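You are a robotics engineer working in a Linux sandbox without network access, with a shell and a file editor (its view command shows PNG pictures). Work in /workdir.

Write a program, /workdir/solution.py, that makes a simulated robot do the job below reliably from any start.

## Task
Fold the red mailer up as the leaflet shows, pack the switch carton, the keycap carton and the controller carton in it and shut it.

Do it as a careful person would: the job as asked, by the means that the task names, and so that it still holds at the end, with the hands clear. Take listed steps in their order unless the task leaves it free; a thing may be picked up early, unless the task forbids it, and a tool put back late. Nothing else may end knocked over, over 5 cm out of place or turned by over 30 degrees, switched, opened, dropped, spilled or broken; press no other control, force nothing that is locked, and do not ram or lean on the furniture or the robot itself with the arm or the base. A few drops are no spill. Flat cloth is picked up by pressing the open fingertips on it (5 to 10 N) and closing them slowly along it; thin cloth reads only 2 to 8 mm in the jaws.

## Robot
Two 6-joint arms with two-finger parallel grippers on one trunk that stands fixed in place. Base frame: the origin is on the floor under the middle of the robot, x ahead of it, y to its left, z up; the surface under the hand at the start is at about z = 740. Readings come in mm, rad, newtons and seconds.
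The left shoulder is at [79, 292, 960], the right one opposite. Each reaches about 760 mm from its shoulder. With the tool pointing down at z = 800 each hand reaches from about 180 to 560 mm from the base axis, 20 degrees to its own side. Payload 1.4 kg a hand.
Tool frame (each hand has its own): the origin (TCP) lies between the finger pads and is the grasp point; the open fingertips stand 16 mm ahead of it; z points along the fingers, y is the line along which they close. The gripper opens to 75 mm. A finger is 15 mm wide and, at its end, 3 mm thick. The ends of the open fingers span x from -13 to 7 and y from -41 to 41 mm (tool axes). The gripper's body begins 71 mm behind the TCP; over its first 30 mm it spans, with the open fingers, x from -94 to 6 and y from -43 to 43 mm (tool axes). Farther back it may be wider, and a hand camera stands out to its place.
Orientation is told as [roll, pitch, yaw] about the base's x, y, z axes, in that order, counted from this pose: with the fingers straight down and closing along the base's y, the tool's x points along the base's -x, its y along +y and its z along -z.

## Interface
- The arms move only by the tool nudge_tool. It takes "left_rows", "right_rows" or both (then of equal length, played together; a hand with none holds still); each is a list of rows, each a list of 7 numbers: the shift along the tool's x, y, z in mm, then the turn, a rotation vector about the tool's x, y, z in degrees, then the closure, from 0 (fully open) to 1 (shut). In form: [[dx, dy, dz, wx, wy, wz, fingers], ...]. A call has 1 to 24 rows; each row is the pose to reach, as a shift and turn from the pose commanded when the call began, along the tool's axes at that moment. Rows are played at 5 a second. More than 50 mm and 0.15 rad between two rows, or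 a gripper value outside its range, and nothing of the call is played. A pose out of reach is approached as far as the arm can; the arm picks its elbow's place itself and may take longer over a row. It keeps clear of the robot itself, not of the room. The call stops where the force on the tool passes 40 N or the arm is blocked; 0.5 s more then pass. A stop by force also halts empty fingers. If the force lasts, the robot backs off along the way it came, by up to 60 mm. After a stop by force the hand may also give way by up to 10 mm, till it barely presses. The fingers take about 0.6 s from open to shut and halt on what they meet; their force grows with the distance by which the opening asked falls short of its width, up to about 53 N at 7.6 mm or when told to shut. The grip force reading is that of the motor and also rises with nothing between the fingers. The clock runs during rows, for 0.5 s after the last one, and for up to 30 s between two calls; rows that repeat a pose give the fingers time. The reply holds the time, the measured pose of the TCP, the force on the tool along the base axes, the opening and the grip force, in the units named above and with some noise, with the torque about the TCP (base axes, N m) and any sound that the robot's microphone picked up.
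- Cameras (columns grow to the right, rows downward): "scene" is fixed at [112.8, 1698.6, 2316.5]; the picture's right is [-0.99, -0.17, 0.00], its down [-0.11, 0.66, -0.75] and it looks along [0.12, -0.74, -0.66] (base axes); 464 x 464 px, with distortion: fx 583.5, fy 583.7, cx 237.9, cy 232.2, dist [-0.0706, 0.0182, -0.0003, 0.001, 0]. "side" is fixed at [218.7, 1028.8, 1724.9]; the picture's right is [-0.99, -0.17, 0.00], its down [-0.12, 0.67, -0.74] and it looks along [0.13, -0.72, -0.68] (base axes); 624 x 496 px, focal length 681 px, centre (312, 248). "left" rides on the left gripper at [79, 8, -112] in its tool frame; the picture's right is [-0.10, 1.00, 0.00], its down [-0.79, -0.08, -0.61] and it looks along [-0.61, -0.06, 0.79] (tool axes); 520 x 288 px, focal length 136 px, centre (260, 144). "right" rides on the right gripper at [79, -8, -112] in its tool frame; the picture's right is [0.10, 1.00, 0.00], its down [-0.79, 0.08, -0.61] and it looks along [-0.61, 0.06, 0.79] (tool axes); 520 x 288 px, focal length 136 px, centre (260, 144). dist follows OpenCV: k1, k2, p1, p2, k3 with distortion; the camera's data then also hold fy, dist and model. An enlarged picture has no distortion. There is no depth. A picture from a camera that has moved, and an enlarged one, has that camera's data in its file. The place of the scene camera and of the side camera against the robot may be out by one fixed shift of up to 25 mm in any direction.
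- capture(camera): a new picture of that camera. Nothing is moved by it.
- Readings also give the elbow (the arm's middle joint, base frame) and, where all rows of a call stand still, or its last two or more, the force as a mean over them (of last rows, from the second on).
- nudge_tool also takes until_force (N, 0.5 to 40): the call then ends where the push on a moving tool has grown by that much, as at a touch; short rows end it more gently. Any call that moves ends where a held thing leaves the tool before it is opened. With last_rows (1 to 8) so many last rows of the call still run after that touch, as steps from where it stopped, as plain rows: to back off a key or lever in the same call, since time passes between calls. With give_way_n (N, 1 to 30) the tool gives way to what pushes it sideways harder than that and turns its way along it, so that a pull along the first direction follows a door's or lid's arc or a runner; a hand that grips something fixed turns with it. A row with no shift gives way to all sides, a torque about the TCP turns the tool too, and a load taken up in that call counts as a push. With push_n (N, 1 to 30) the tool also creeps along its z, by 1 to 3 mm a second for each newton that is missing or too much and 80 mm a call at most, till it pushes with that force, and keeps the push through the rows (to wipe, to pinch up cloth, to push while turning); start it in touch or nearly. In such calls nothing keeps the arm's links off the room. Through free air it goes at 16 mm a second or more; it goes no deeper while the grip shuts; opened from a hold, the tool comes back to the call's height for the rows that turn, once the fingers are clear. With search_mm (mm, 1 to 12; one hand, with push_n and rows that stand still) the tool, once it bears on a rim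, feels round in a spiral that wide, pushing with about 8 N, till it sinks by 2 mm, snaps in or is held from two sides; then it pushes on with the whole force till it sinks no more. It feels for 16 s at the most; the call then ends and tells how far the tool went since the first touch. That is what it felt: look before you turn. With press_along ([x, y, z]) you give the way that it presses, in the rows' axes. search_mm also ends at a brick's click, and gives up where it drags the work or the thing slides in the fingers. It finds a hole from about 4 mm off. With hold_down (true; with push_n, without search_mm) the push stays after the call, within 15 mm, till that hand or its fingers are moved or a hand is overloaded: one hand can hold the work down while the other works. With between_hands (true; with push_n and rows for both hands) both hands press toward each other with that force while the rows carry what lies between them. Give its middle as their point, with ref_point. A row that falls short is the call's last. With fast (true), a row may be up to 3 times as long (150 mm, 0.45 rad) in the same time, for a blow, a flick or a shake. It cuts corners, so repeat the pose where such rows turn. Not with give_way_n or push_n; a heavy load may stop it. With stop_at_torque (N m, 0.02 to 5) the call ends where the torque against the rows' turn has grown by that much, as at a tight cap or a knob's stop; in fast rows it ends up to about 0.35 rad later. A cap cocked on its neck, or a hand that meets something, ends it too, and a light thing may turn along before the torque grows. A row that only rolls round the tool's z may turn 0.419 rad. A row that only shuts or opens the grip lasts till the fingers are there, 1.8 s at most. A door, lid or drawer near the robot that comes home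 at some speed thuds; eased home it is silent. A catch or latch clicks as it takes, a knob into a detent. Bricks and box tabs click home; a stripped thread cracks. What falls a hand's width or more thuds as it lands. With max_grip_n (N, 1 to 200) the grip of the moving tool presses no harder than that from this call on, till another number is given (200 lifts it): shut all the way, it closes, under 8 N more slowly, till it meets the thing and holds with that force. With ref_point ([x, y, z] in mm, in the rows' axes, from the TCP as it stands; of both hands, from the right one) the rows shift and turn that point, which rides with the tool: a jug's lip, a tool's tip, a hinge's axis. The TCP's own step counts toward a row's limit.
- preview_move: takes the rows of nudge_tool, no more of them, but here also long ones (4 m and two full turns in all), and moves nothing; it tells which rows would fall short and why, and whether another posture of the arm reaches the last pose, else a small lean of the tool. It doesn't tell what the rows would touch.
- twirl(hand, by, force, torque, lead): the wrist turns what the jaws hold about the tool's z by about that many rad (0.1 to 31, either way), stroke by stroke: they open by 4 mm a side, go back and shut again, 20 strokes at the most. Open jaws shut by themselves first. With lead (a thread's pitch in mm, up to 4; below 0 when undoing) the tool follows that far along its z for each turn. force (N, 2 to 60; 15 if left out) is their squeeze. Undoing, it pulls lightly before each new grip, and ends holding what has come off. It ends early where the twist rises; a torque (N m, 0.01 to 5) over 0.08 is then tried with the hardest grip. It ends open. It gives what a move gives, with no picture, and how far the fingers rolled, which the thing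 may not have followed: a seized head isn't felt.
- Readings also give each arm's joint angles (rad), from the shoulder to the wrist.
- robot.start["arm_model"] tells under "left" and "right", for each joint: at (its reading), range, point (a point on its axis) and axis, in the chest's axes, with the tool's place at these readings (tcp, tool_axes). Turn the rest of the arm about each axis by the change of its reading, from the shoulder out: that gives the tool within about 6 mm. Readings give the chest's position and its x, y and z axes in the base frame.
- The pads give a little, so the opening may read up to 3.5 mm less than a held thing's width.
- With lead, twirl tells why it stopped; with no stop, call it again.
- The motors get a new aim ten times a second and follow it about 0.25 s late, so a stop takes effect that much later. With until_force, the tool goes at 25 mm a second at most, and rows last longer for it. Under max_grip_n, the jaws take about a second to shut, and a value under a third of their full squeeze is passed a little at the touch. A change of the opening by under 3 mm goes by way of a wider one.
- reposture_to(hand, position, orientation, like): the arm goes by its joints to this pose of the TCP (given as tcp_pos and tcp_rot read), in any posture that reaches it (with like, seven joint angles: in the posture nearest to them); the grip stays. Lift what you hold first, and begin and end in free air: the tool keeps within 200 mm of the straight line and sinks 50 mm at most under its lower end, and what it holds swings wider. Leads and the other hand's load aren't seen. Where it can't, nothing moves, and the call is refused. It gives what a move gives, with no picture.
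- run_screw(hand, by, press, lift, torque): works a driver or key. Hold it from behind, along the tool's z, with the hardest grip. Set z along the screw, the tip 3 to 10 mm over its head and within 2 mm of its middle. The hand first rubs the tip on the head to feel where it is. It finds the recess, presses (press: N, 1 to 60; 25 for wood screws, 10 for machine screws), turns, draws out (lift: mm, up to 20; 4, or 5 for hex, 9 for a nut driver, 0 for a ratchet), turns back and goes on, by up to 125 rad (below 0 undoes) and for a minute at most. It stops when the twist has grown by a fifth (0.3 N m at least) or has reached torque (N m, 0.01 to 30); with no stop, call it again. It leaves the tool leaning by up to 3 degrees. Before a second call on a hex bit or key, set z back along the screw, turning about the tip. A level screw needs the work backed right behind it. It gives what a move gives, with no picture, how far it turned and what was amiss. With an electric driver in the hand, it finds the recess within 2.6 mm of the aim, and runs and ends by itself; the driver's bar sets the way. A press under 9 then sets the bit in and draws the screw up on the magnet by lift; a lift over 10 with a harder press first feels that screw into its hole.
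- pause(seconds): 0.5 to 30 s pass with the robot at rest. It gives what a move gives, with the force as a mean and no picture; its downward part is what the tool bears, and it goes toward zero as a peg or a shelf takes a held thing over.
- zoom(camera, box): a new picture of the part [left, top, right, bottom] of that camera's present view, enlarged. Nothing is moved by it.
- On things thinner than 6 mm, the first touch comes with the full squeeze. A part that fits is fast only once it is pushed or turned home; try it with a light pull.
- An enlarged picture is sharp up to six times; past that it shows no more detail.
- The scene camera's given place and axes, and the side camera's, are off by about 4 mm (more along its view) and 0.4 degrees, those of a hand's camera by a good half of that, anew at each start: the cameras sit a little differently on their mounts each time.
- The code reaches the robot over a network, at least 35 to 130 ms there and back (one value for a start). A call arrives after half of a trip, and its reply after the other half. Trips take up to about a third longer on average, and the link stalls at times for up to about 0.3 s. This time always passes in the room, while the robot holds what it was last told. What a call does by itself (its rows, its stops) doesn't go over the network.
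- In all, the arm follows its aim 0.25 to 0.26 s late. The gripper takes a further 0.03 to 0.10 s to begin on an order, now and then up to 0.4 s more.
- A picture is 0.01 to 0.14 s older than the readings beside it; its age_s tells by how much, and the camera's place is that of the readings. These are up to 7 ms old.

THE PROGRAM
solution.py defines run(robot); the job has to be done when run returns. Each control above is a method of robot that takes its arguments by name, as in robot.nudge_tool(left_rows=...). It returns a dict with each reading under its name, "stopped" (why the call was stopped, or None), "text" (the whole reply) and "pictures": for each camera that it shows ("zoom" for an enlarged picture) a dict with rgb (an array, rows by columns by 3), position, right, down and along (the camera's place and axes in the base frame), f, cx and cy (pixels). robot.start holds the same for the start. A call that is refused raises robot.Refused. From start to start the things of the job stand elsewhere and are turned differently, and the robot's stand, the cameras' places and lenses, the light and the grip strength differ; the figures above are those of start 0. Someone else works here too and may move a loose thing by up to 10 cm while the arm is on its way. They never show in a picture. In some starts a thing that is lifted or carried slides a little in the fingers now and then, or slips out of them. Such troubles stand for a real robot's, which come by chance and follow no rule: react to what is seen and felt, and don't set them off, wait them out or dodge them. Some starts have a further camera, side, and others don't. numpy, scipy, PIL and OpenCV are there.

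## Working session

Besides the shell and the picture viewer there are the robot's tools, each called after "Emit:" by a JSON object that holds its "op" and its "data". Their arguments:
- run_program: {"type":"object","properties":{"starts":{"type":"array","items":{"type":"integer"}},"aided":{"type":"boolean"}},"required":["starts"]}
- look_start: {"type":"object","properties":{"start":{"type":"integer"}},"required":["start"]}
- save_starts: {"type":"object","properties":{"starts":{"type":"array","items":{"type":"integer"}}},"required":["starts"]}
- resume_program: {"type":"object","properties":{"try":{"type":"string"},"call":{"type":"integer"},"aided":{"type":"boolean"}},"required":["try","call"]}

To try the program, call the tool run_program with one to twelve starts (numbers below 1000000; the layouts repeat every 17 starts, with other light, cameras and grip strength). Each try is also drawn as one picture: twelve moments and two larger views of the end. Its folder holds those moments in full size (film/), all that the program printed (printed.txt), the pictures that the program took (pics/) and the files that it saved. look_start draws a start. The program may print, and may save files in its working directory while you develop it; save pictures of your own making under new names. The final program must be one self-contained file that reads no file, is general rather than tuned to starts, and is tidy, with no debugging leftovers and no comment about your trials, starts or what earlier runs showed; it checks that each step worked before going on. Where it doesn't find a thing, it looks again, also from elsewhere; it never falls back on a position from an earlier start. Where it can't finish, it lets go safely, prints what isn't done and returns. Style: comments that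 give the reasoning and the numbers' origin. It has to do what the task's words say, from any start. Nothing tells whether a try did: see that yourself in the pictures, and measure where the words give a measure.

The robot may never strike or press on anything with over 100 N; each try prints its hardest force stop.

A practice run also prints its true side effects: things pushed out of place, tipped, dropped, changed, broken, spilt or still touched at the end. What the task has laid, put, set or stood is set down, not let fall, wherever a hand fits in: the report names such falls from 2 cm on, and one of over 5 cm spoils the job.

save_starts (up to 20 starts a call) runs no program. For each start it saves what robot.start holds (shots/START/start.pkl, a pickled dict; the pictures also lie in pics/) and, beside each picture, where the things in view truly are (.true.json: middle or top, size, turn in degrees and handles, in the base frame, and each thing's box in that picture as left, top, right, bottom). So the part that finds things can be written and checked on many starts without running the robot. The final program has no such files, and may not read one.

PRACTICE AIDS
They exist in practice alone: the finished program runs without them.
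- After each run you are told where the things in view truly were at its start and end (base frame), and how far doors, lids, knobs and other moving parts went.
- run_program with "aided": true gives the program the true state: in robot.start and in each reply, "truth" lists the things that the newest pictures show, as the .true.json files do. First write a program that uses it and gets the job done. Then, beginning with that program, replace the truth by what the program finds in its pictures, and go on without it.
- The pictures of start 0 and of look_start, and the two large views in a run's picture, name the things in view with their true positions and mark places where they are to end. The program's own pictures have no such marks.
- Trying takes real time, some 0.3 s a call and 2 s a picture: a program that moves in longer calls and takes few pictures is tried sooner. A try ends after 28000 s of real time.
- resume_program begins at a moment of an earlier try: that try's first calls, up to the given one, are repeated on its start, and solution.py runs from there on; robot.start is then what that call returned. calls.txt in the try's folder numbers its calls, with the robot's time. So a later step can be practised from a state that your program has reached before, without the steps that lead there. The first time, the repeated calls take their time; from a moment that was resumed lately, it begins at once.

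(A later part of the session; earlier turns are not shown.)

```bash
cd /workdir; cat src/f_look.py src/g_cartons.py
```

```text
# ------------------------------------------------------------------------- looking and common moves

# From beside the mailer the fingers hide nothing of it. From there, though, the front wall and its
# ears stand before other card; from farther back they show against the table.
BESIDE = Way((240, -20, 150), held(10, 15), gap=0)
FARTHER_BACK = Way((200, 90, 80), held(20, 0, 55), gap=0)
FINGER_END = np.array([[x, y, 16.0] for x in (-4, 6) for y in (-2.2, 2.2)])


def lookout_frame(rig):
    return on_table(np.clip(rig.box[0, 3], 310, 430), np.clip(rig.box[1, 3], -50, 50), -90)


def scan_creases(shots, box, fold, ranges):
    """Try each of the named creases through its range and keep the angle that covers the card best."""
    fold = dict(fold)
    for name, (low, high) in 2 * list(ranges.items()):
        angles = [fold.get(name, 0), *np.arange(low, high + 1, 8.0)]
        scores = np.array([overlap(shots, box, {**fold, name: angle}) for angle in angles])
        if scores.max() > scores[0] + 120:
            fold[name] = angles[scores.argmax()]
    return fold


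def fit_mailer(shots, box, fold, ranges):
    """The mailer's pose and angles near the expected ones, or else within 12 cm; and their mismatch."""
    best = np.inf, box, fold
    doubt = {name: 8 if name in ranges else 2.5 for name in PANELS if name in ranges or fold.get(name, 0) > 3}
    for span, turn in ((24, 6), (120, 32)):
        fit = fit_edges(shots, search_box(shots, box, fold, span, turn), fold, doubt)
        for _ in range(2):
            angles = scan_creases(shots, fit.box, fit.fold, ranges)
            if angles == fit.fold:
                break
            fit = fit_edges(shots, search_box(shots, fit.box, angles, 9, 3), angles, doubt)
        wrong = mismatch(shots, fit.box, fit.fold)
        if wrong < best[0]:
            best = wrong, fit.box, fit.fold
        if wrong < 0.02:
            break
    return best


def shots_from(rig, way, frame):
    rig.mirror(way, way, frame=frame)
    return [rig.shot(hand) for hand in HANDS]


def look(rig, ranges):
    """Stand back and bring the model up to date; `ranges` bounds the creases that may have changed."""
    frame = lookout_frame(rig)
    if 'back' in rig.fold:      # any jolt moves the standing lid
        ranges = {**{name: rig.fold.get(name, 0) + np.array([-16, 16]) for name in ('back', 'lid')}, **ranges}
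    rig.shots = shots_from(rig, BESIDE, frame)
    if 'front' in ranges:
        rig.shots += shots_from(rig, FARTHER_BACK, frame)
        rig.mirror(BESIDE, frame=frame)
    wrong, box, fold = fit_mailer(rig.shots, rig.box, rig.fold, ranges)
    if wrong > 0.06:
        # Look again from above and let every crease that has been worked take any angle.
        rig.shots += shots_from(rig, shifted(BESIDE, (-20, -30, 60)), frame)
        rig.mirror(BESIDE, frame=frame)
        every = {**dict.fromkeys(rig.fold, (0, 104)), **ranges}
        second = fit_mailer(rig.shots, box, fold, every)
        if second[0] < 0.6 * wrong:
            (wrong, box, fold), ranges = second, every
    if wrong > 0.15:
        raise Trouble('the mailer does not look as expected')
    rig.box = box
    rig.fold.update({name: fold[name] for name in ranges})


def withdraw(rig):
    """After a mishap: let go and back out along the fingers. The hand that pinches thin card
    goes last, so that the mailer does not come along with the other one."""
    for hand in sorted(HANDS, key=rig.width, reverse=True):
        gap = min(rig.width(hand) + 30, FULL_GAP) if rig.width(hand) > 1.5 else 0
        here = Row(rig.arm[hand].true_pose(), np.zeros(6), gap)
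        for rows in ([here] * 4, [here._replace(pose=here.pose @ pose([0, 0, -80]))]):
            with suppress(Trouble):     # the swing below starts from wherever the hand has got to
                rig.move(hand, *rows, max_grip_n=200)
    for hand in HANDS:
        rig.swing(hand, BESIDE._replace(gap=None), lookout_frame(rig))
        rig.resync(hand)


def on_panel(fold, name, point):
    return apply(panel_poses(fold)[name], point)


def sole(turn):
    """The lowest corner of the shut fingers."""
    return FINGER_END[(FINGER_END @ turn[2]).argmin()]


def land(place, turn, force, top=25):
    """Set the fingers down gently and press."""
    return ([Way(np.add(place, (0, 0, z)), turn, part=sole(turn), gap=0) for z in (top, 13, 7, 3.5)]
            + [Way(place, turn, (0, 0, -newtons), sole(turn)) for newtons in (min(force, 2), force)])


def pin(place, turn, force):
    """Come in from the side, over the walls, and hold the card down on the table."""
    return [Way(np.add(place, shift), turn, gap=0) for shift in ((25, -10, 105), (8, -4, 45))] + land(place, turn, force)


def unpin(place, turn):
    return [Way(place, turn, (0, 0, -2), sole(turn))] + [Way(np.add(place, shift), turn)
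                                                        for shift in ((0, 0, 8), (8, -4, 45), (25, -10, 105))]


def sliding(place, turn, direction, press):
    """A fingertip that takes something along. It holds (0.75) only a little better than the table (0.5)."""
    return Way(place, turn, press * (0.52 * unit(direction + 1e-6) - [0, 0, 1]), sole(turn))


def drag(rig, goal):
    """Slide the mailer toward a pose, by 40 degrees at most, under two fingertips."""
    start, press = rig.box, 8
    askew = wrapped(yaw_of(start) + 90)
    goal = blend(start, goal, 1 / max(1, np.ceil(abs(askew) / 40)))
    down, along, up = {}, {}, {}
    for hand in HANDS:
        mirrored = np.array([SIDE[hand], 1, 1])
        if abs(askew) > 50:
            # 95 mm from its middle the flat blank is whole all round; midway the hands stand side by side.
            spot = rz(np.copysign(20, askew) - askew) @ (mirrored * (95, 0, CARD))
        else:
            spot = mirrored * (180, 0, CARD)
        path = np.array([mirrored * apply(inv(AHEAD) @ blend(start, goal, s), spot) for s in np.linspace(0, 1, 9)])
        # Near the robot the wrist leans away from it, for the camera's sake; far from it, toward it.
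        turn = held(15, np.interp(path[:, 1].min(), [230, 330, 420], [-16, 0, 12]))
        down[hand] = [Way(path[0] + [20, 0, 60], turn), *land(path[0], turn, press)]
        along[hand] = [sliding(b, turn, b - a, press) for a, b in zip(path, path[1:])]
        up[hand] = [Way(path[-1] + [0, 0, z], turn) for z in (0, 30)]
    rig.move_both(down, AHEAD)
    rig.box = goal
    rig.move_both(along, AHEAD, in_step=True)
    rig.move_both(up, AHEAD)


# ------------------------------------------------------------------------------------- the cartons
# A carton's frame is laid like the mailer's: u across it, v along it.

SIZES = {'switch': (38, 80, 19), 'keycap': (40, 80, 16), 'controller': (32, 60, 16)}
# The hand's outermost points (camera, rails, motor) and the corner of the robot's own shelf, with room.
HAND_HULL = np.array([[107, 0, -122], [88, 0, -103], *product((-94, 6), (-43, 43), (-71, -94)), [-74, 0, -160]])
SHELF_X, SHELF_Z = 190, 862
SURVEY_VIEWS = Way((380, 270, 170), held(), gap=0), Way((350, 480, 150), held(0, 15)), Way((240, 400, 170), held(10, 15))
# Beside the work and clear of the hands, in easy reach for packing: (x, distance from the middle).
PARKING = list(product((480, 370, 425), (375, 425)))
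LOW, HIGH = 26, 76      # how high a carton is carried over the other cartons and over the 62 mm walls
Taken = namedtuple('Taken', 'hand name frame pitch')


def carton_pixels(shot, name, table):
    """Which pixels have a carton's colour, and which tell anything at all (black ones don't).

    Blue against red, as a logarithm and counted from the table's own, is -1.3 for the yellow
    carton, 1.2 for the blue one and 0.2 for the white one."""
    R, G, B = (np.log(cv2.GaussianBlur(shot.rgb, (0, 0), 0.7) + 3) - table).transpose(2, 0, 1)
    own = {'switch': (B - R < -0.45) & (G - R > -0.4), 'keycap': B - R > 0.55,
           'controller': (B - R > 0.09) & (B - R < 0.5)}[name]
    known = np.maximum(R, B) > -0.85
    return own & known, known


def find_carton(shots, name, middle=(420, 0), reach=(300, 520), mm=2.5, doubted=()):
    """A carton's pose from its patch in a top view, or None; patches at `doubted` places come last.

    The view is laid at half the carton's height: a slanted look then widens the patch alike to both
    sides, by up to that height."""
    width, length, height = SIZES[name]
    x, y = np.meshgrid(*[centre + np.arange(-half, half, mm) for centre, half in zip(middle, reach)])
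    points, votes = np.dstack([x, y, np.full_like(x, TABLE + height / 2)]), 0
    for shot in shots:
        bare = (shot.at(shot.background, points) > 0.9) & (x > 280) & (x < max(560, middle[0] + 60))
        if bare.sum() > 100:
            table = np.log(np.median(shot.at(shot.rgb, points)[bare], 0) + 3)
            own, known = carton_pixels(shot, name, table)
            distance = np.linalg.norm(points - shot.camera[:3, 3], axis=2) / 300
            votes = votes + shot.at(2.0 * own - known, points) / distance ** 4
    patches = cv2.morphologyEx(np.atleast_2d(votes > 0).astype('u1'), cv2.MORPH_CLOSE, np.ones((int(8 / mm) | 1,) * 2, 'u1'))
    patches = cv2.morphologyEx(patches, cv2.MORPH_OPEN, np.ones((int(5 / mm) | 1,) * 2, 'u1'))
    best, found = np.inf, None
    for outline in cv2.findContours(patches, cv2.RETR_EXTERNAL, cv2.CHAIN_APPROX_NONE)[0]:
        centre, sides, angle = cv2.minAreaRect(outline)
        if min(sides) > 2:
            place, size = np.array([x[0, 0], y[0, 0]]) + mm * np.array(centre), (np.sort(sides) + 1) * mm
            likely = np.clip(size, (width + 3, length + 3), (width + height, length + height))
            unlike = 1.5 * np.abs(np.log(size / likely)).sum() + 1 - cv2.contourArea(outline) / np.prod(sides)
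            rank = unlike + sum(np.linalg.norm(place - other) < 30 for other in doubted)
            if unlike < 0.7 and rank < best:
                best, found = rank, on_table(*place, angle + 90 * (sides[0] > sides[1]))
    return found


def survey(rig, names):
    """Look over the table from several places for these cartons. They are a little different each time."""
    aside = 20 * (len(rig.doubted) % 3 - 1)
    shots = [shot for way in SURVEY_VIEWS for shot in shots_from(rig, shifted(way, (aside, 0, aside)), AHEAD)]
    for name in names:
        carton = find_carton(shots, name, doubted=rig.doubted)
        if carton is not None:
            rig.cartons[name] = carton


def usable(rig, hand, way, frame):
    """Whether a waypoint keeps the hand off the shelf, the joints off their limits and 30 mm of reach to
    spare (the elbow bent by 0.7 rad): a carton seen from near may lie a little elsewhere."""
    arm, T = rig.arm[hand], rig.resolve(hand, way, frame).pose
    hull = apply(T, HAND_HULL)
    if ((hull[:, 0] < SHELF_X) & (hull[:, 2] < SHELF_Z)).any():
        return False
    q, miss = arm.readings_for(T, arm.chain.at)
    return miss < 1 and np.minimum(q - arm.chain.low, arm.chain.high - q).min() > 0.1 and q[2] > 0.7


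def grip_on(pitch, lean=0, above=0, gap=None):
    """The fingers across a carton, their ends 4 mm over the table. Pitched fingers are set back so
    that they cross the middle of its sides; leaning ones are raised for the lower finger's sake."""
    return Way((0, -26 * sin(pitch), 4 + 22 * sin(abs(lean)) + above), held(lean, pitch), gap=gap)


def choose_grip(rig, hand, frames, pitches):
    """The first pitch and frame in which the hand can come down on a carton, or None."""
    for pitch, frame in product(pitches, frames):
        if all(usable(rig, hand, grip_on(pitch, 0, above), frame) for above in (60, 0)):
            return frame, pitch
    return None


def choose_touch(rig, hand, carton):
    """Likewise for a fingertip on the carton's middle. Beyond 52 degrees the camera would meet the table."""
    frame = on_table(*carton[:2, 3], -90)
    for pitch in (-16, 0, 25, 37, 46, 52):
        if all(usable(rig, hand, Way((0, 0, z), held(0, pitch)), frame) for z in (60, 10)):
            return frame, pitch
    return None


def hand_for(place):
    return 'left' if place[1, 3] > 0 else 'right'


def slide_nearer(rig, hand, name, pitch):
    """Slide a carton under a fingertip, by up to 10 cm, toward where it can be taken whichever way it lies."""
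    carton, turn = rig.cartons[name], held(0, pitch)
    frame, top = on_table(*carton[:2, 3], -90), np.array([0, 0, SIZES[name][2]])
    way = np.array([375 - abs(carton[1, 3]), 440 - carton[0, 3], 0])
    way *= min(1, 100 / np.linalg.norm(way))
    rig.move(hand, *land(top, turn, 5), *[sliding(top + share * way, turn, way, 5) for share in np.linspace(0.2, 1, 5)],
             Way(top + way, turn), Way(top + way + [0, 0, 45], turn), frame=frame)
    rig.cartons[name] = pose(frame[:3, :3] @ (way * [SIDE[hand], 1, 1])) @ carton


def look_closely(rig, name, pitches):
    """Hover over a carton and see it from near. Tell the hand, its pitch, and whether it can take the
    carton or only touch it; or None if the carton does not lie as expected."""
    carton = rig.cartons.pop(name)
    hand, ends = hand_for(carton), sorted((carton, carton @ pose(R=rz(180))), key=lambda frame: -frame[0, 1])
    grip = choose_grip(rig, hand, ends, pitches)
    touch = grip or choose_touch(rig, hand, carton)
    if touch:
        frame, pitch = touch
        rig.swing(hand, grip_on(pitch, 0, 60, FULL_GAP), frame)
        seen = find_carton([rig.shot(hand, [160, 10, 360, 170])], name, frame[:2, 3], (90, 90), 1)
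        if seen is not None:
            rig.cartons[name] = seen = seen @ pose(R=rz(180 * (seen[:3, 0] @ frame[:3, 0] < 0)))
            return (hand, pitch, bool(grip)) if near(seen, frame, 25, 15 if grip else 180) else None
    rig.doubted.append(carton[:2, 3])
    return None


def pick(rig, name, pitches):
    """Take a carton up, with a close look just before."""
    width = SIZES[name][0]
    for _ in range(8):
        if name not in rig.cartons:
            survey(rig, [name])
        sight = name in rig.cartons and look_closely(rig, name, pitches)
        if not sight:
            continue
        (hand, pitch, in_reach), frame = sight, rig.cartons[name]
        if not in_reach:
            slide_nearer(rig, hand, name, pitch)
            continue
        rig.move(hand, *[grip_on(pitch, 0, above, width + 24) for above in (28, 12, 0, 0)], frame=frame)
        rig.grip([hand], 0, 20)
        if 12 < rig.width(hand) < width + 6:
            rig.carrying = Taken(hand, name, frame, pitch)
            rig.move(hand, grip_on(pitch, 0, LOW), frame=frame)
            return rig.carrying
        rig.grip([hand], FULL_GAP)
        rig.move(hand, grip_on(pitch, 0, 60), frame=frame)
    raise Trouble(f'the {name} carton could not be found and picked up')


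def check_held(rig):
    if rig.width(rig.carrying.hand) < 12:
        raise Trouble(f'the {rig.carrying.name} carton slipped out')


def set_down(rig, spot):
    hand, name, _, pitch = rig.carrying
    rig.move(hand, *[grip_on(pitch, 0, above) for above in (LOW, 8, 1, 0)], frame=spot)
    check_held(rig)
    rig.grip([hand], rig.width(hand) + 16)
    rig.cartons[name], rig.carrying = spot, None
    rig.move(hand, grip_on(pitch, 0, 30), grip_on(pitch, 0, 60), frame=spot)


def put_back(rig):
    """After a mishap with a carton: set it down where it was taken or, if it is lost, forget where that was."""
    hand, name, frame, pitch = rig.carrying
    try:
        rig.grip([hand], 0, 20)     # a stop halts the fingers, so they may stand open round nothing
        check_held(rig)
        rise = pose([0, 0, max(0, TABLE + HIGH + 4 - rig.arm[hand].tip()[2])])
        rig.move(hand, Row(rise @ rig.arm[hand].true_pose(), np.zeros(6), None), grip_on(pitch, 0, HIGH), frame=frame)
        rig.resync(hand)
        set_down(rig, frame)
    except Trouble as trouble:
        print(f'While putting the {name} carton back: {trouble}')
        del rig.cartons[name]
        rig.carrying = None


def footprint(name, carton):
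    width, length, _ = SIZES[name]
    return apply(carton, [(u * width, v * length, 0) for u, v in product((-0.5, 0, 0.5), np.linspace(-0.5, 0.5, 5))])


def parked(rig, name):
    carton = rig.cartons.get(name, AHEAD)
    return 355 < carton[0, 3] < 500 and 360 < abs(carton[1, 3]) < 440 and abs(carton[0, 1]) > cos(20)


def park(rig, name):
    """Move a carton out of the way of the folding, to the first place that leaves room for the fingers."""
    hand, _, _, pitch = pick(rig, name, (0, 12, 25, 37))
    others = np.vstack([apply(rig.box, place_rim(panel_poses(rig.fold).values(), RIM))]
                       + [footprint(other, carton) for other, carton in rig.cartons.items() if other != name])

    def room(spot):
        gaps = np.linalg.norm(footprint(name, spot)[:, None, :2] - others[:, :2], axis=2)
        return min(gaps.min(), 25) if usable(rig, hand, grip_on(pitch, 0, 60), spot) else -1

    set_down(rig, max((on_table(x, -SIDE[hand] * y, -90) for x, y in PARKING), key=room))
```

```bash
cd /workdir; cat src/h_tray.py
```

```text
# ------------------------------------------------------------------------------- folding the tray
# Measured on the card: a crease yields at about 190 N mm (front and back wall), 175 (lid), 163 (tuck),
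# 110 (side wall) and 95 (wing). It goes to 140 degrees at most and springs back to about half of its
# farthest angle, so walls and ears are bent all the way and then rest at a little over 80 degrees.

FRONT_CREASE = crease('front')[0]
SETTLE = 4      # seconds for which a crease is held at its farthest


def pinching(panel, point, slant, out=0, lean=90, **rest):
    """The fingers on both faces of a panel. They reach in from its side, slanted toward its crease;
    `out` draws them back along themselves."""
    return Way(apply(panel, np.add(point, (out * cos(slant), out * sin(slant), 0))),
               panel[:3, :3] @ rz(slant) @ held(lean), **rest)


def lift_back(rig):
    """Raise the back wall from the table, with the lid as its lever.

    No finger fits under flat card, so the right one presses against the far edge of the lid's wing
    and takes it up by friction. That lasts to 40 degrees and leaves the lid 8 degrees up, enough to
    get under it for two further passes. The left hand holds the blank down.
    """
    def push(back, turn, along, part, lift=None, reach=196):
        place = on_panel({'back': back, 'lid': np.interp(back, [0, 14, 25], [0, 10, 9])}, 'right wing', (103, reach, CARD))
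        out = unit((place - crease('back')[0]) * [0, 1, 1])
        lift = np.interp(back, [0, 14, 25], [0, 2, 1.5]) if lift is None else lift
        # The wing's edge is slanted, so a part of the push goes sideways.
        return Way(place, turn, -along * (out + [0.3 * out[1], 0, 0]) + lift * np.cross([1, 0, 0], out), part)

    low, steep, upright = held(8, 18, -10), held(15, 10, -10), held(20)
    end, shank = np.array([6, 0, 13]), np.array([6, 0, 2])
    middle, flap = ((5, -20, CARD), held(30, 0, 90)), ((142, 15, CARD), held(35, -5))
    angle = rig.fold.get('back', 0)
    rig.move('right', Way((190, 170, 110), held(12, 15), gap=0))
    if angle < 28:
        behind = [Way((106, 215, 60), low, part=end), Way((105, 206, 9), low, part=end)]
        rig.move_both({'right': behind, 'left': pin(*middle, 18)})
        if angle < 6:
            rig.move('right', Way((105, 203, CARD), low, (0, 0, -1), end),
                     *[Way((103, 196, CARD), low, force, end) for force in ((-0.5, -2, -1), (-1.2, -4.5, -1))],
                     *[push(back, held(8, max(18, back + 14), -10), 4.5, end)
                       for back in (0, 1, *range(2, 18, 2), 18, 21, 24, 27, 31, 35, 39)],
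                     shifted(push(39, held(8, 45, -10), 0, end), (5, 15, 10)), *behind)
        rig.move('right', Way((103, 196, 19), low, (-1, -3, 0), shank),
                 *[push(back, low, 4, shank) for back in (10, 14, 18, 24, 30, 38, 46)],
                 *[push(back, steep, max(0, (78 - back) / 8), shank) for back in range(54, 95, 8)],
                 *[push(back, steep, 0, shank, 0, reach) for back, reach in ((80, 196), (65, 199), (50, 204), (27, 212))])
        angle = 35
        # The lid is about to swing over the base, so the left hand moves out to the side flap.
        rig.move('left', Way(np.add(middle[0], (0, 0, 37)), middle[1]), *land(*flap, 18, 37))
    else:
        rig.move_both({'right': [shifted(push(angle - 8, steep, 0, shank, 0, 210), (u, 0, 0)) for u in (60, 0)],
                       'left': pin(*flap, 18)})
    rig.move('right', *[push(back, steep, np.interp(back, [60, 80], [2, 0]), shank, (back - angle + 8) / 42)
                        for back in np.linspace(angle - 8, 90, 8)],
             *[push(back, upright, 0, (6, 0, 15), reach=184) for back in (100, 110, 120, 130, 140, 144)])
    rig.wait(SETTLE)
    rig.move('right', *[push(back, upright, 0, (6, 0, 15), 0, 184) for back in (130, 115, 100, 85, 70, 60)])
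    rig.move_both({'right': [Way((200, 110, 140), upright), Way((200, -20, 140), upright)], 'left': unpin(*flap)})
    rig.fold.update({'back': 81, 'right wing': 8})


def start_front(rig):
    """Lift the front wall's edge off the table: hold that wall down and tip the rest up by the lid."""
    start, lid = rig.fold['back'], rig.fold.get('lid', 0)

    def hold(tipped, back, pull=0, **rest):
        # The wing is taken a little bent, which keeps the wrist off its limit.
        panel = about(FRONT_CREASE, rx(tipped)) @ panel_poses({'back': back, 'lid': lid, 'right wing': 17})['right wing']
        return pinching(panel, (110, 170, CARD / 2), 30, force=pull * panel[:3, 1], part=ZERO, **rest)

    aside, wall = Way((230, 0, 160), held(25, 5, 60), gap=45), ((40, -72, CARD), held(35, 22, 90))
    rig.move_both({'right': [aside, *[hold(0, start, out=out) for out in (70, 45, 20, 0, 0)]],
                   'left': [Way((100, -90, 70), wall[1]), *land(*wall, 15)]})
    rig.grip(['right'], 0, 25, 2)
    # The back crease is opened meanwhile, or the lid would come over the left hand.
    rig.move('right', *[hold(tipped, np.interp(tipped, [0, 55], [start, 55]), min(3, tipped / 4.3))
                        for tipped in (5, 13, 20, 30, 40, 48, 55)])
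    rig.wait(SETTLE)
    rig.move('right', hold(45, 58, 2), hold(35, 61, 1), hold(25, 63))
    rig.move('left', *unpin(*wall)[:3], Way((120, -90, 90), wall[1]))
    rig.move('right', hold(12, 64), hold(0, 65), hold(0, 65))
    rig.grip(['right'], 45, rows=2)
    rig.move('right', hold(0, 65, out=30), hold(0, 65, out=60), aside)
    rig.fold.update(front=24, back=66)


def raise_front(rig):
    """Wedge a finger under the front wall and bend the wall inward, over the finger that holds the base."""
    start, base = rig.fold['front'], ((28, 22, CARD), held(22, 6, 90))

    def push(angle, moment=0, along=0):
        pitch = np.interp(angle, [35, 70, 95, 125], [28, 18, 20, 45])
        out, inward = rx(-angle) @ [0, -1, 0], rx(-angle) @ [0, 0, 1]
        # While the finger's face (14 degrees off its axis) is steeper than the wall, it bears on the wall's edge.
        wedge = max(0, 104 - pitch - angle)
        tip = FRONT_CREASE + [27, 0, 0] + (58 - 14 * cos(wedge)) * out - (CARD / 2 + 14 * sin(wedge)) * inward
        return Way(tip, held(43, pitch, 90), moment / (58 if wedge > 2 else 43) * inward - along * out, (1, -2.2, 16))

    rig.move_both({'right': [shifted(push(start), shift) for shift in [(50, -20, 80)] * 10 + [(8, -16, 14), (0, -9, 0)]],
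                   'left': pin(*base, 21)})
    angles = [*np.arange(start, 58, 10), *[angle for angle in (65, 75, 85, 95, 105, 117, 129, 141) if angle > start]]
    rig.move_both({'right': [push(angle, min(270, 9 * (angle - start)), np.interp(angle, [25, 55, 75], [2, 1.5, 0]))
                             for angle in angles],
                   'left': [Way(*base, (0, -2, -21), sole(base[1]))]})
    rig.wait(5 * SETTLE)
    rig.move_both({'right': [push(130, 200), push(115, 130), push(100, 60), push(85), push(72), Way((72, -100, 110), held(30, 15, 90))],
                   'left': [Way(*base, (0, 0, -19), sole(base[1]))] * 9 + unpin(*base)})
    rig.fold['front'] = 82


def behind_lid(rig, back, force=0, out=0):
    """A finger behind the lid, next to its wing. The lid's crease gives 2.5 degrees for each newton."""
    place = on_panel({'back': back, 'lid': rig.fold.get('lid', 0) + 2.5 * force}, 'lid', (92 + out, 172, -2.5))
    return Way(place, rx(np.interp(back, [75, 110, 140], [-5, 12, 22])) @ held(62, 0, 90), rx(back) @ [0, 0, force])


def raise_back(rig):
    """Bend the back wall all the way inward once more: it was drawn outward while the front wall was lifted."""
    start, flap = rig.fold['back'], ((142, 5, CARD), held(35))
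    rig.move_both({'right': [Way((230, 20, 130), held(45, 5, 60)), behind_lid(rig, start - 6, out=65), behind_lid(rig, start - 6)],
                   'left': pin(*flap, 18)})
    rig.move('right', *[behind_lid(rig, back, 2.6 * (back - start) / (140 - start)) for back in np.linspace(start, 142, 8)])
    rig.wait(SETTLE)
    rig.move('right', *[behind_lid(rig, back, max(0, (back - 82) / 25)) for back in (130, 115, 100, 85, 72)])
    rig.move_both({'right': [behind_lid(rig, 72, out=65), Way((230, 0, 150), held(25, 5, 50))], 'left': unpin(*flap)})
    rig.fold['back'] = 82


def fold_ears(rig, hand):
    """Turn the two ears of one side inward, each with a fingertip that goes round its crease."""
    def push(end, angle, force=0, radius=34):
        normal = np.array([sin(angle), end * cos(angle), 0])
        place = np.array([90 + radius * cos(angle), end * (53 - radius * sin(angle)), 13]) + 5 * normal
        return Way(place, held(40, np.interp(angle, [40, 120], [0, 18]) * (end > 0), -62), -force * normal)

    base, turn = ((25, 12, CARD), held(25, 17, 90)), held(40, 0, -62)
    holding = pin(*base, 19)
    for name, end in ((f'{hand} back ear', 1), (f'{hand} front ear', -1)):
        if rig.fold.get(name, 0) < 74:
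            rig.move_both({hand: [Way((185, 40 * end, 90), turn), Way((160, 70 * end, 35), turn), push(end, -18, radius=38)],
                           OTHER[hand]: holding})
            holding = holding[-1:]
            rig.move(hand, *[push(end, angle, 2.2) for angle in (10, 30, 50, 70, 90, 110, 125, 141)])
            rig.wait(SETTLE)
            rig.move(hand, push(end, 125, 1.4), push(end, 105, 0.6), push(end, 85), push(end, 60), Way((150, 25 * end, 30), turn))
            rig.fold[name] = 80
    rig.move_both({hand: [Way((185, -30, 100), turn)], OTHER[hand]: unpin(*base)})


def side_stands(rig, hand):
    return rig.fold.get(f'{hand} outer', 0) > 82


def on_side(rig, hand, above=0, press=0, gap=None, tipped=0):
    """The fingers astride a side of the tray, be it two ears or a finished wall, with their tips on the card.
    The pitch keeps their back off the lid. `tipped` turns the tray about that side's crease."""
    tip = about(np.array([93.0, 0, 0]), ry(tipped))
    place = 89.8 if side_stands(rig, hand) else 94, 13, CARD + above
    return Way(apply(tip, place), tip[:3, :3] @ held(0, 38), (0, 0, -press), (6, 0, 16), gap)


def shift_mailer(rig, goal):
    """Bring the mailer to a pose: under the fingertips while its flaps lie flat, later by the finished right
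    wall (above the cartons) or, if that has sprung open, by both left ears."""
    def astride(above, gap=None):
        return on_side(rig, hand, 6 + above, gap=gap) if hand == 'left' else Way((89.8, -30, 32 + above), held(0, 17), gap=gap)

    if rig.fold.get('right outer', 0) < 20:
        drag(rig, goal)
        return
    hand = 'right' if side_stands(rig, 'right') else 'left'
    rig.move(hand, shifted(astride(75, 28), (30, -20, 0)), astride(60), astride(0), astride(0))
    rig.grip([hand], 0, 25)
    start, rig.box = rig.box, goal
    rig.move(hand, *[rig.resolve(hand, astride(0), blend(start, goal, share)) for share in (0.25, 0.5, 0.75, 1, 1, 1)])
    rig.move(hand, astride(0, 28), astride(60), shifted(astride(75), (30, -20, 0)), max_grip_n=200)


def hold_side(rig, hand):
    """Take the tray by one side, so that the other hand can work on the opposite one.

    A side wall closes only if front and back stand at 83 degrees or more; else the ears' corners are in
    its way. The front wall is nudged up to where it can rest. The back wall cannot rest that steeply,
    so it is held upright while its ear is clamped. The lid's wing is then brushed back, out of the flap's way.
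    """
    def before_front(angle, force=0):
        out, inward = rx(-angle) @ [0, -1, 0], rx(-angle) @ [0, 0, 1]
        return Way(FRONT_CREASE + [50, 0, 0] + 44 * out - CARD / 2 * inward, held(35, 20, 90), force * inward, (1, -2.2, 16))

    def before_wing(v, force=0, out=0):
        return Way((114 + out, v, 120 + out / 2), rx(15) @ held(62, 0, 90), (0, force, 0))

    on, other = partial(on_side, rig, hand), OTHER[hand]
    rig.move(hand, shifted(on(85, gap=30), (25, -30, 0)), *[on(above) for above in (65, 13, 7, 3.5)], on(0, 2), on(0, 18))
    if side_stands(rig, hand):
        rig.grip([hand], 0, 40)
        return
    aside, in_front = Way((240, 20, 110), held(50, 5, 80)), shifted(before_front(55), (110, -25, 60))
    rig.move(other, in_front, shifted(before_front(55), (20, -10, 10)),
             *[before_front(*step) for step in ((58, 0), (75, 0.5), (85, 1.2), (90, 1.5), (90, 1.5), (84, 0.6), (76, 0), (62, 0))],
             in_front, aside, behind_lid(rig, 60, out=65),
             *[behind_lid(rig, *step) for step in ((60, 0), (72, 0.3), (80, 0.5), (85, 0.6), (85, 0.6))])
    rig.grip([hand], 0, 40)
    rig.move(other, behind_lid(rig, 76), behind_lid(rig, 76, out=65), before_wing(25, out=45), before_wing(25),
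             before_wing(45, 0.3), *[before_wing(61, 0.7)] * 2, before_wing(45), before_wing(35, out=60))


FLAP_V, FLAP_TURN = -8, held(55, 26)


def under_flap(angle, force=2):
    """A finger on the outer wall's part of a side flap."""
    out, inward = ry(-angle) @ [1, 0, 0], ry(-angle) @ [0, 0, 1]
    return Way([93, FLAP_V, CARD / 2] + 44 * out - 3.5 * inward, FLAP_TURN, force * (inward - 0.35 * out))


def get_under_flap(rig, hand):
    """Bring a finger under a side flap, for which the other hand tips the tray by 8 degrees."""
    def at(u, z):
        return Way((u, FLAP_V, z), FLAP_TURN)

    other = OTHER[hand]
    rig.move_both({hand: [at(255, 80), at(245, 15), at(245, 15)], other: [on_side(rig, other, 0, 6, tipped=8)]})
    rig.move(hand, at(195, 9))
    # Leaning 2 degrees the other way, that hand then keeps the whole base down.
    rig.move_both({hand: [at(190, 20)], other: [on_side(rig, other, 0, 10), on_side(rig, other, 0, 18, tipped=-2)]})


def roll_side(rig, hand):
    """Raise one side flap, roll it over the ears and press it down inside till its tabs click."""
    def straddle(upper, lower, force):
        """One finger bends the inner wall, the other one keeps the outer wall up (90 N mm) against that."""
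        upper, lower = (np.array([u, FLAP_V, z]) for u, z in (upper, lower))
        span = upper - lower
        gap, keep = np.linalg.norm(span), max(0, (90 + np.cross(upper - [93, 0, CARD / 2], force)[1]) / lower[2])
        return Way(upper, held(np.degrees(np.arctan2(span[2], -span[0])), 26), force, (1, gap / 2, 16), gap,
                   [((-keep, 0, 0), (1, -gap / 2, 16))])

    def rolled(angle, low):
        top = np.array([np.interp(angle, [0, 90], [93, 86]), 0, np.interp(angle, [0, 90], [66, 60])])
        out, inward = ry(-angle) @ [0, 0, 1], ry(-angle) @ [-1, 0, 0]
        newtons = np.interp(angle, [bent, 45 + 1.4 * bent], [0, 2.6])
        return straddle((top + 42 * out - np.interp(angle, [45, 150], [3.5, 1.5]) * inward)[::2], (95, low), newtons * inward)

    other, under = OTHER[hand], [Way((u, FLAP_V, z), FLAP_TURN, force) for u, z, force in ((180, 30, (-0.7, 0, 0.5)), (155, 36, (-1, 0, 0.3)))]
    bent = max(0, rig.fold.get(f'{hand} top', 0) + rig.fold.get(f'{hand} inner', 0))
    hold_side(rig, other)
    get_under_flap(rig, hand)
    if bent < 50:
        rig.move(hand, *under, *map(under_flap, (50, 65, 80, 88)))
        rig.move(hand, straddle((96, 102), (130, 50), (-1, 0, 0)), straddle((80, 101), (113, 48), (-1.5, 0, -0.5)),
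                 *[rolled(*step) for step in ((45, 42), (70, 42), (90, 42), (110, 40), (130, 32))])
    else:
        # A flap that has sprung open is still bent. Its end is left alone till it is well past the ears.
        rig.move(hand, *[straddle(*fingers, ZERO) for fingers in (((140, 84), (165, 32)), ((102, 88), (127, 33)), ((88, 91), (112, 39)),
                                                                  ((72, 88), (95, 42)), ((66, 84), (94, 42)))],
                 *[rolled(*step) for step in ((70, 42), (90, 42), (110, 40), (130, 32))])
    # The fingers end astride the double wall and squeeze it. Leaning inward, they shear the inner wall down.
    astride, rig.clicked = Way((89.6, FLAP_V + 6, 14), held(0, 26)), False
    rig.move(hand, rolled(150, 25), *[shifted(astride, (-10, 0, 0), (-1, 0, -1))._replace(gap=32)] * 2)
    rig.move(hand, shifted(astride, (-6, 0, 0))._replace(gap=0), *[astride] * 3, max_grip_n=40)
    for grip, lean, down in ((5, -5, 0), (5, -5, 12), (20, -6, 24), (20, -10, 24)):
        if not rig.clicked:
            rig.move(hand, Way(astride.place, held(lean, 26), (0, 0, -down)), max_grip_n=grip)
    rig.move(hand, astride, astride._replace(gap=26), shifted(astride, (0, -28, 66)))
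    # The tabs take before they are quite home. The fingers' flat end, laid across the wall's top, does the rest.
    top = (92, -15, 62), held(4, 0, 90)
    rig.move(hand, Way((125, -50, 100), held(10, 20, 30), gap=0), *land(*top, 20), Way(*top, (0, 0, -20), sole(top[1])), *unpin(*top)[:2],
             Way((140, -40, 110), held(10, 15, 45)))
    rig.move(other, on_side(rig, other, 0, 2), on_side(rig, other, 2, gap=26), on_side(rig, other, 65),
             shifted(on_side(rig, other, 85), (25, -30, 0)), max_grip_n=200)
    rig.fold.update({f'{hand} {name}': angle for name, angle in
                     (('outer', 90), ('top', 81), ('inner', 99), ('front ear', 90), ('back ear', 90))}, front=84, back=86)
```

```bash
cd /workdir; cat src/c_model.py src/d_see.py src/e_cal.py; awk 'length>120{n++} END{print n}' src/*.py; cat tools/full.py tools/tail.py
```

```text
# -------------------------------------------------------------------------------------- the mailer
# The mailer's frame: origin on the table under the middle of the base, u to the right, v toward
# the lid, z up. The outlines are those of the flat blank, measured in pictures of it.

CARD = 3.0      # thickness; the creases lie in the middle of it
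# A panel hangs on its parent by a crease through `at`, square to the direction `out`.
Panel = namedtuple('Panel', 'parent at out outline')


def panels():
    def symmetric(half):
        return half + [(-u, v) for u, v in half[::-1]]

    def flipped(points, along_u, along_v=1):
        return [(u * along_u, v * along_v) for u, v in points][::along_u * along_v]

    table = {
        'base': (None, None, None, symmetric([(93, -51.5), (93, 51.5)])),
        'front': ('base', (0, -51.5), (0, -1),
                  symmetric([(0, -98.6), (5.6, -100), (9.6, -104), (11, -109.4), (90, -109.4), (90, -51.5)])),
        'back': ('base', (0, 51.5), (0, 1), symmetric([(90, 51.5), (90, 110)])),
        'lid': ('back', (0, 110), (0, 1), symmetric([(82.3, 110), (82.3, 209.6)])),
        'tuck': ('lid', (0, 209.6), (0, 1),
                 symmetric([(77.3, 209.6), (77.3, 240), (75.6, 248.3), (70.8, 255.3), (63.8, 259.9), (55.5, 261.6)]))}
    ear = [(90, 55), (133, 55), (137.4, 59.3), (137.4, 91.7), (112.8, 105.9), (90, 107.4)]
    for hand, s in SIDE.items():
        for name, parent, u, outline in (
                ('outer', 'base', 93, flipped([(93, -51.5), (99, -53), (151.3, -53), (151.3, 53), (99, 53), (93, 51.5)], s)),
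                ('top', hand + ' outer', 151.3, flipped([(151.3, -48.9), (158.1, -48.7), (158.1, 48.7), (151.3, 48.9)], s)),
                ('inner', hand + ' top', 158.1, flipped([(158.1, -48.7), (214, -45.5), (214, 45.5), (158.1, 48.7)], s)),
                ('front ear', 'front', 90, flipped(ear, s, -1)),
                ('back ear', 'back', 90, flipped(ear, s)),
                ('wing', 'lid', 82.3, flipped([(82.3, 113.4), (90.4, 114.2), (97.5, 117.3), (104.9, 122.4), (115, 132.1),
                                               (123, 142.5), (131, 155), (131, 186), (82.3, 203.2)], s))):
            table[f'{hand} {name}'] = (parent, (u * s, 0), (s, 0), outline)
    return {name: Panel(*entry[:3], np.array([(u, v, 0.0) for u, v in entry[3]])) for name, entry in table.items()}


PANELS = panels()


def crease(name):
    """A point of a crease and its axis, in the flat blank."""
    panel = PANELS[name]
    return np.array([*panel.at, CARD / 2]), np.array([panel.out[1], -panel.out[0], 0.0])


def panel_poses(fold):
    """For each panel, what takes its points from the flat blank to the folded mailer."""
    poses = {'base': np.eye(4)}
    for name, panel in list(PANELS.items())[1:]:
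        point, axis = crease(name)
        poses[name] = poses[panel.parent] @ about(point, rotation(axis * np.radians(fold.get(name, 0))))
    return poses


def carried_by(name):
    return [name] + [moved for child, panel in PANELS.items() if panel.parent == name for moved in carried_by(child)]


def rim_points(spacing=4):
    """Points along all outlines: the number of their panel, their place and the outward direction."""
    points = []
    for index, panel in enumerate(PANELS.values()):
        for a, b in zip(panel.outline, np.roll(panel.outline, -1, 0)):
            count = int(np.linalg.norm(b - a) / spacing)
            points += [(index, a + (b - a) * (i + 0.5) / count, np.cross(unit(b - a), [0, 0, 1])) for i in range(count)]
    return map(np.array, zip(*points))


RIM_PANEL, RIM, RIM_OUT = rim_points()
RIM_MOVED_BY = {name: np.isin(np.array(list(PANELS))[RIM_PANEL], carried_by(name)) for name in PANELS}


def place_rim(poses, points):
    T = np.array(list(poses))[RIM_PANEL]
    return np.einsum('nij,nj->ni', T[:, :3, :3], points) + T[:, :3, 3]


# ------------------------------------------------------------------------------ seeing the mailer

class Shot:
    """A picture, the pose of its camera, and which of its pixels show the red card."""

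    def __init__(self, picture, camera):
        self.lens = {key: picture[key] for key in ('f', 'fy', 'cx', 'cy', 'dist') if key in picture}
        self.rgb, self.camera = picture['rgb'].astype('f4'), camera
        self.size = np.array(self.rgb.shape[1::-1])
        R, G, B = cv2.GaussianBlur(self.rgb, (0, 0), 0.6).transpose(2, 0, 1)
        # Ratios of colours hold in any light. The black fingers are neither card nor background:
        # they may hide either, and background has to be brighter than the card's green to count.
        self.card = (R - G > 0.38 * R) & (R - G > 10) & (B > 0.6 * G) & (B < 1.6 * G + 5)
        self.background = (R - G < 0.25 * R) & (G > 1.15 * (np.median(G[self.card]) if self.card.any() else 40))
        self.vote = self.card.astype('f4') - self.background

    def pixel(self, X):
        """Where points in the camera's frame lie in the picture."""
        x, y = np.moveaxis(X[..., :2] / np.maximum(X[..., 2:], 1e-3), -1, 0)
        lens = self.lens
        if 'dist' in lens:
            k1, k2, p1, p2, k3 = lens['dist']
            r = np.minimum(x * x + y * y, 6)
            x, y = x * k + 2 * p1 * x * y + p2 * (r + 2 * x * x), y * k + p1 * (r + 2 * y * y) + 2 * p2 * x * y
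        return np.stack([x * lens['f'] + lens['cx'], y * lens.get('fy', lens['f']) + lens['cy']], -1) - 0.5

    def at(self, image, points):
        """An image's values at a two-dimensional array of points in the base frame."""
        return sample(image, self.pixel(apply(inv(self.camera), points)))


def sample(image, xy):
    """An image's values between its pixels; 0 outside of it."""
    return cv2.remap(image.astype('f4'), np.clip(xy, -9, 9999).astype('f4'), None, cv2.INTER_LINEAR)


def seen_faces(view, fold):
    """The panels' poses in a camera, each moved to the face of the card that the camera sees."""
    poses = [view @ T for T in panel_poses(fold).values()]
    return [T @ pose([0, 0, CARD * (-T[:3, 2] @ T[:3, 3] > CARD / 2)]) for T in poses]


def silhouette(shot, faces):
    mask = np.zeros(shot.card.shape, 'u1')
    X = place_rim(faces, RIM)
    xy = np.round(shot.pixel(X).clip(-9999, 9999) * 16).astype('i4')
    for index in np.unique(RIM_PANEL[X[:, 2] > 10]):
        cv2.fillPoly(mask, [xy[(RIM_PANEL == index) & (X[:, 2] > 10)]], 1, shift=4)
    return cv2.morphologyEx(mask, cv2.MORPH_CLOSE, np.ones((3, 3), 'u1'))


def overlap(shots, box, fold):
    """Card pixels that the model covers less the background pixels that it covers."""
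    return sum(shot.vote[silhouette(shot, seen_faces(inv(shot.camera) @ box, fold)) > 0].sum() for shot in shots)


def mismatch(shots, box, fold):
    """The share of the mailer's picture that the model gets wrong by more than a pixel or two."""
    wrong = area = 0
    for shot in shots:
        mask = silhouette(shot, seen_faces(inv(shot.camera) @ box, fold))
        # Cut edges, print on the lid and cartons in the tray are gaps in the red, and no mismatch.
        margin = np.ones((5, 5), 'u1')
        bridged = cv2.morphologyEx(shot.card.astype('u1'), cv2.MORPH_CLOSE, margin)
        outlines = cv2.findContours(bridged, cv2.RETR_EXTERNAL, cv2.CHAIN_APPROX_SIMPLE)[0]
        filled = cv2.drawContours(np.zeros_like(mask), outlines, -1, 1, -1)
        patches = cv2.connectedComponents(filled)[1]
        card = np.isin(patches, patches[(mask & filled) > 0])
        wrong += (card & ~cv2.dilate(mask, margin).astype(bool)).sum()
        wrong += (shot.background & ~card & cv2.erode(mask, margin).astype(bool)).sum()
        area += (card & (mask > 0)).sum()
    return (wrong + 50) / (area + 50)


def search_box(shots, box, fold, span, turn):
    """The pose within a span (mm) and a turn of `box` that puts most of the model's points on card."""
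    points = place_rim(panel_poses(fold).values(), RIM - np.resize([3, 12, 22], (len(RIM), 1)) * RIM_OUT)[::5]
    x, y, yaw = *box[:2, 3], yaw_of(box)
    step, swing = min(20, span / 3), min(8, turn / 2)
    for _ in range(3):
        shifts = np.array([(x + dx, y + dy, TABLE) for dx, dy in product(np.arange(-span, span + 0.1, step), repeat=2)])
        yaws = yaw + np.arange(-turn, turn + 0.1, swing)
        votes = [cv2.GaussianBlur(shot.vote, (0, 0), 0.5 + step / 6) for shot in shots]
        scores = np.array([sum(shot.at(vote, shifts[:, None] + points @ rz(angle).T).sum(1)
                               for shot, vote in zip(shots, votes)) for angle in yaws])
        best_yaw, best_shift = np.unravel_index(scores.argmax(), scores.shape)
        x, y, yaw = *shifts[best_shift, :2], yaws[best_yaw]
        span, turn, step, swing = step, swing, step / 3, swing / 3
    return on_table(x, y, yaw)


def edge_offsets(shot, view, fold, reach):
    """The model's outline points: their numbers, places in the camera, picture normals, and how many
    pixels farther out the edge of the card is seen."""
    faces = seen_faces(view, fold)
    X = place_rim(faces, RIM)
    xy = shot.pixel(X)
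    along = shot.pixel(place_rim(faces, RIM + np.cross(RIM_OUT, [0, 0, 1]))) - xy
    outward = shot.pixel(place_rim(faces, RIM + RIM_OUT)) - xy
    normal = along[:, ::-1] * [1, -1] / (np.linalg.norm(along, axis=1)[:, None] + 1e-9)
    normal *= np.sign((normal * outward).sum(1))[:, None]
    inside = sample(silhouette(shot, faces), xy[:, None] + np.array([-4, -2, 2, 3.5, 5, 7])[:, None] * normal[:, None]) > 0.5
    used = np.flatnonzero((X[:, 2] > 20) & (xy > 3).all(1) & (xy < shot.size - 4).all(1)
                          & inside[:, :2].all(1) & ~inside[:, 2:].any(1))
    if not len(used):
        return used, X[used], normal[used], np.zeros(0)
    # Along each normal, in half pixels: the steepest fall of redness with card before it and
    # background behind it, nearer ones preferred.
    offsets = np.arange(-reach - 6, reach + 8.1, 0.5)
    line = xy[used, None] + offsets[:, None] * normal[used, None]
    red = sample(shot.rgb[..., 0] - shot.rgb[..., 1], line)
    card, background = sample(shot.card, line) > 0.5, sample(shot.background, line) > 0.5
    k = np.arange(12, len(offsets) - 16)
    fall = red[:, k - 2] + red[:, k - 1] - red[:, k + 1] - red[:, k + 2]
    is_edge = card[:, k - 5] & ~card[:, k + 5] & (background[:, k + 8] | background[:, k + 15])
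    score = fall * is_edge * (1 - 0.5 * np.abs(offsets[k]) / reach)
    around = np.clip(score.argmax(1)[:, None] + np.arange(-3, 4), 0, len(k) - 1)
    fall = np.take_along_axis(fall, around, 1)
    weight = np.maximum(fall - 0.3 * fall[:, 3:4], 0)
    found = (weight * offsets[k][around]).sum(1) / (weight.sum(1) + 1e-9)
    good = score.max(1) > 5
    return used[good], X[used[good]], normal[used[good]], found[good]


Fit = namedtuple('Fit', 'box fold cameras points scatter covariance')


def fit_edges(shots, box, fold, doubt, box_doubt=(50, 0.5), camera_doubt=(0.7, 0.003), reaches=(10, 6, 4, 3, 2, 2)):
    """Fit the model's outline to the card's edges. `doubt` names creases and how far each may be
    off; the other two tell that (mm, rad) for the mailer's pose and for the cameras."""
    fold, cameras = {**dict.fromkeys(doubt, 0.0), **fold}, [shot.camera for shot in shots]
    own = 3 + len(doubt)
    spread = np.r_[box_doubt[0], box_doubt, np.radians(list(doubt.values())), np.tile(np.repeat(camera_doubt, 3), len(shots))]
    total = np.zeros(len(spread))
    for reach in reaches:
        poses, slopes, offsets = panel_poses(fold), [], []
        for i, (shot, camera) in enumerate(zip(shots, cameras)):
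            view = inv(camera) @ box
            used, X, normal, found = edge_offsets(shot, view, fold, reach)
            per_mm = shot.lens['f'] * np.c_[normal / X[:, 2:], -(normal * X[:, :2]).sum(1) / X[:, 2] ** 2]
            J = np.zeros((len(used), len(spread)))
            J[:, :2] = per_mm @ view[:3, :2]
            J[:, 2] = (np.cross(view[:3, 2], X - view[:3, 3]) * per_mm).sum(1)
            for j, name in enumerate(doubt):
                (point, axis), T = crease(name), view @ poses[name]
                J[:, 3 + j] = (np.cross(T[:3, :3] @ axis, X - apply(T, point)) * per_mm).sum(1) * RIM_MOVED_BY[name][used]
            J[:, own + 6 * i:own + 6 * i + 6] = -np.c_[per_mm, np.cross(X, per_mm)]
            slopes.append(J)
            offsets.append(found)
        J, found = np.vstack(slopes), np.concatenate(offsets)
        if len(found) < 20:
            return Fit(box, fold, cameras, 0, np.inf, np.diag(spread ** 2))
        step = np.zeros(len(spread))
        for tolerance in (reach, reach / 2, reach / 4, max(0.3, reach / 6)):      # false edges lose weight
            weight = 4 / reach ** 2 / (1 + ((found - J @ step) / tolerance) ** 2)
            covariance = np.linalg.inv(J.T @ (J * weight[:, None]) + np.diag(spread ** -2))
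            step = covariance @ (J.T @ (weight * found) - total / spread ** 2)
        total += step
        box = box @ pose([*step[:2], 0], rotation([0, 0, step[2]]))
        fold.update({name: fold[name] + np.degrees(turn) for name, turn in zip(doubt, step[3:])})
        cameras = [camera @ twist(step[own + 6 * i:own + 6 * i + 6]) for i, camera in enumerate(cameras)]
    left = np.abs(found - J @ step)
    return Fit(box, fold, cameras, int((left < 1).sum()), np.median(left), covariance)


# ------------------------------------------------------------------------------------- calibration
# The readings are off by some millimetres and degrees, and folding needs about a millimetre. The
# flat blank is a large target of known shape: seen from several postures it gives each arm's errors.

# (u, x, z) of the fingertips and (lean, pitch, yaw): postures like those of the work itself.
CALIBRATION_VIEWS = (((150, 300, 110), (10, 0, 20)), ((140, 270, 80), (30, 0, 90)), ((150, 390, 70), (35, 17, 90)),
                     ((190, 440, 110), (60, 0, 80)), ((170, 410, 60), (52, 26, 0)), ((170, 380, 70), (40, 0, -55)),
                     ((150, 470, 80), (8, 28, -10)), ((240, 380, 150), (10, 15, 0)))
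ANYWHERE = on_table(360, 0, 0), {}, 200, 180      # a search for the flat blank over all that the hands reach
FINGER_CORNERS = np.array([[7.3, -38.6, 13], [7.3, 38.6, 13]])      # the open fingers' topmost points in a picture


def centre_camera(rig, hand):
    """Correct the camera's place on the hand by where it sees the open fingertips."""
    arm, shot = rig.arm[hand], rig.shot(hand, [205, 105, 315, 165])
    red = cv2.GaussianBlur(shot.rgb[..., 0], (0, 0), 1)     # table and card are both bright in red

    def expected(shift):
        return shot.pixel(apply(inv(arm.camera), FINGER_CORNERS + shift))

    seen = []
    for x, y in expected(ZERO).astype(int):
        left, top = max(0, x - 45), max(0, y - 45)
        window = red[top:y + 60, left:x + 45]
        dark = window < (np.median(window[:12]) + np.percentile(window[-30:], 15)) / 2
        count, labels, sizes, _ = cv2.connectedComponentsWithStats(dark.astype('u1'))
        if count < 2:
            return False
        rows, columns = np.nonzero(labels == 1 + sizes[1:, cv2.CC_STAT_AREA].argmax())
        seen.append([left + columns[rows <= rows.min() + 3].mean(), top + rows.min() - 0.5])
    fit = least_squares(lambda shift: (expected(shift) - seen).ravel(), ZERO)
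    if np.abs(fit.x).max() > 8 or np.abs(fit.fun).max() > 4:
        return False
    arm.camera = pose(-fit.x) @ arm.camera
    return True


# The arm's readings and weight torques, the camera's pose against the blank, and what turns an error
# of that pose into multiples of its spread.
View = namedtuple('View', 'hand q torque camera weight')


def view_blank(rig, hand):
    """See the flat blank where it was last seen or else anywhere before the robot. None if it fails."""
    arm, shot = rig.arm[hand], rig.shot(hand)
    read = shot.camera
    for search in ((rig.box, {}, 30, 8), ANYWHERE):
        shot.camera = read
        guess = search_box([shot], *search)
        fit = fit_edges([shot], guess, {}, {}, (0.01, 1e-5), (30, 0.1), (24, 16, 12, 8, 5, 3, 2, 2, 2))
        shot.camera = fit.cameras[0]
        if fit.points > 60 and fit.scatter < 0.3 and mismatch([shot], fit.box, {}) < 0.04:
            rig.box = guess
            # On top of the fit's own spread, an arm repeats itself to 0.5 mm and 0.002 rad.
            covariance = fit.covariance[3:, 3:] + np.diag(np.repeat([0.5, 0.002], 3) ** 2)
            return View(hand, arm.q, arm.weight_torque(arm.q), inv(fit.box) @ shot.camera,
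                        np.linalg.inv(np.linalg.cholesky(covariance)))
    return None


def solve_errors(rig, views):
    """Fit both arms' errors and the blank's pose to the views; tell how far each view is off."""
    count = len(ERROR_MEAN)

    def unpack(x):
        errors = {hand: ERROR_MEAN + ERROR_SPREAD * x[i * count:(i + 1) * count] for i, hand in enumerate(HANDS)}
        return errors, rig.box @ pose([*x[-3:-1], 0], rz(x[-1]))

    def misses(x):
        errors, box = unpack(x)
        cameras = [rig.arm[v.hand].pose_with(errors[v.hand], v.q, v.torque) @ rig.arm[v.hand].camera for v in views]
        return np.concatenate([x[:-3]] + [view.weight @ difference(inv(box @ view.camera) @ camera, np.eye(4))
                                          for view, camera in zip(views, cameras)])

    fit = least_squares(misses, np.zeros(2 * count + 3), method='lm', ftol=1e-3)
    return (*unpack(fit.x), np.linalg.norm(fit.fun[2 * count:].reshape(-1, 6), axis=1))


def calibrate(rig):
    """Find the flat blank and, from it, the errors of both arms."""
    views, centred = [], set()
    rig.box = search_box([rig.shot(hand) for hand in HANDS], *ANYWHERE)
    rig.mirror(Way((200, 300, 190), held(), gap=FULL_GAP), frame=AHEAD)
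    for place, attitude in CALIBRATION_VIEWS:
        way = Way(place, held(*attitude))
        rig.move_both({hand: [way._replace(gap=0 if hand in centred else FULL_GAP), way] for hand in HANDS}, AHEAD)
        centred |= {hand for hand in HANDS if hand not in centred and centre_camera(rig, hand)}
        views += filter(None, [view_blank(rig, hand) for hand in HANDS])
    # Views that disagree with the rest are dropped one by one.
    while len(centred) == 2 and all(sum(view.hand == hand for view in views) >= 6 for hand in HANDS):
        errors, box, off = solve_errors(rig, views)
        if off.max() < 5:
            rig.box = box
            for hand, arm in rig.arm.items():
                arm.errors = errors[hand]
                arm.aim = arm.true_pose(arm.q_aim)
            return
        views.pop(off.argmax())
    raise Trouble('the flat mailer was not seen well enough')


38


_run=run
def run(robot):
    t0=time.time()
    try: _run(robot)
    except Exception as e: log('EXC',repr(e)[:200],[(f.name,f.lineno) for f in traceback.extract_tb(e.__traceback__)])
    log('real time',time.time()-t0,'cpu',time.process_time())
```

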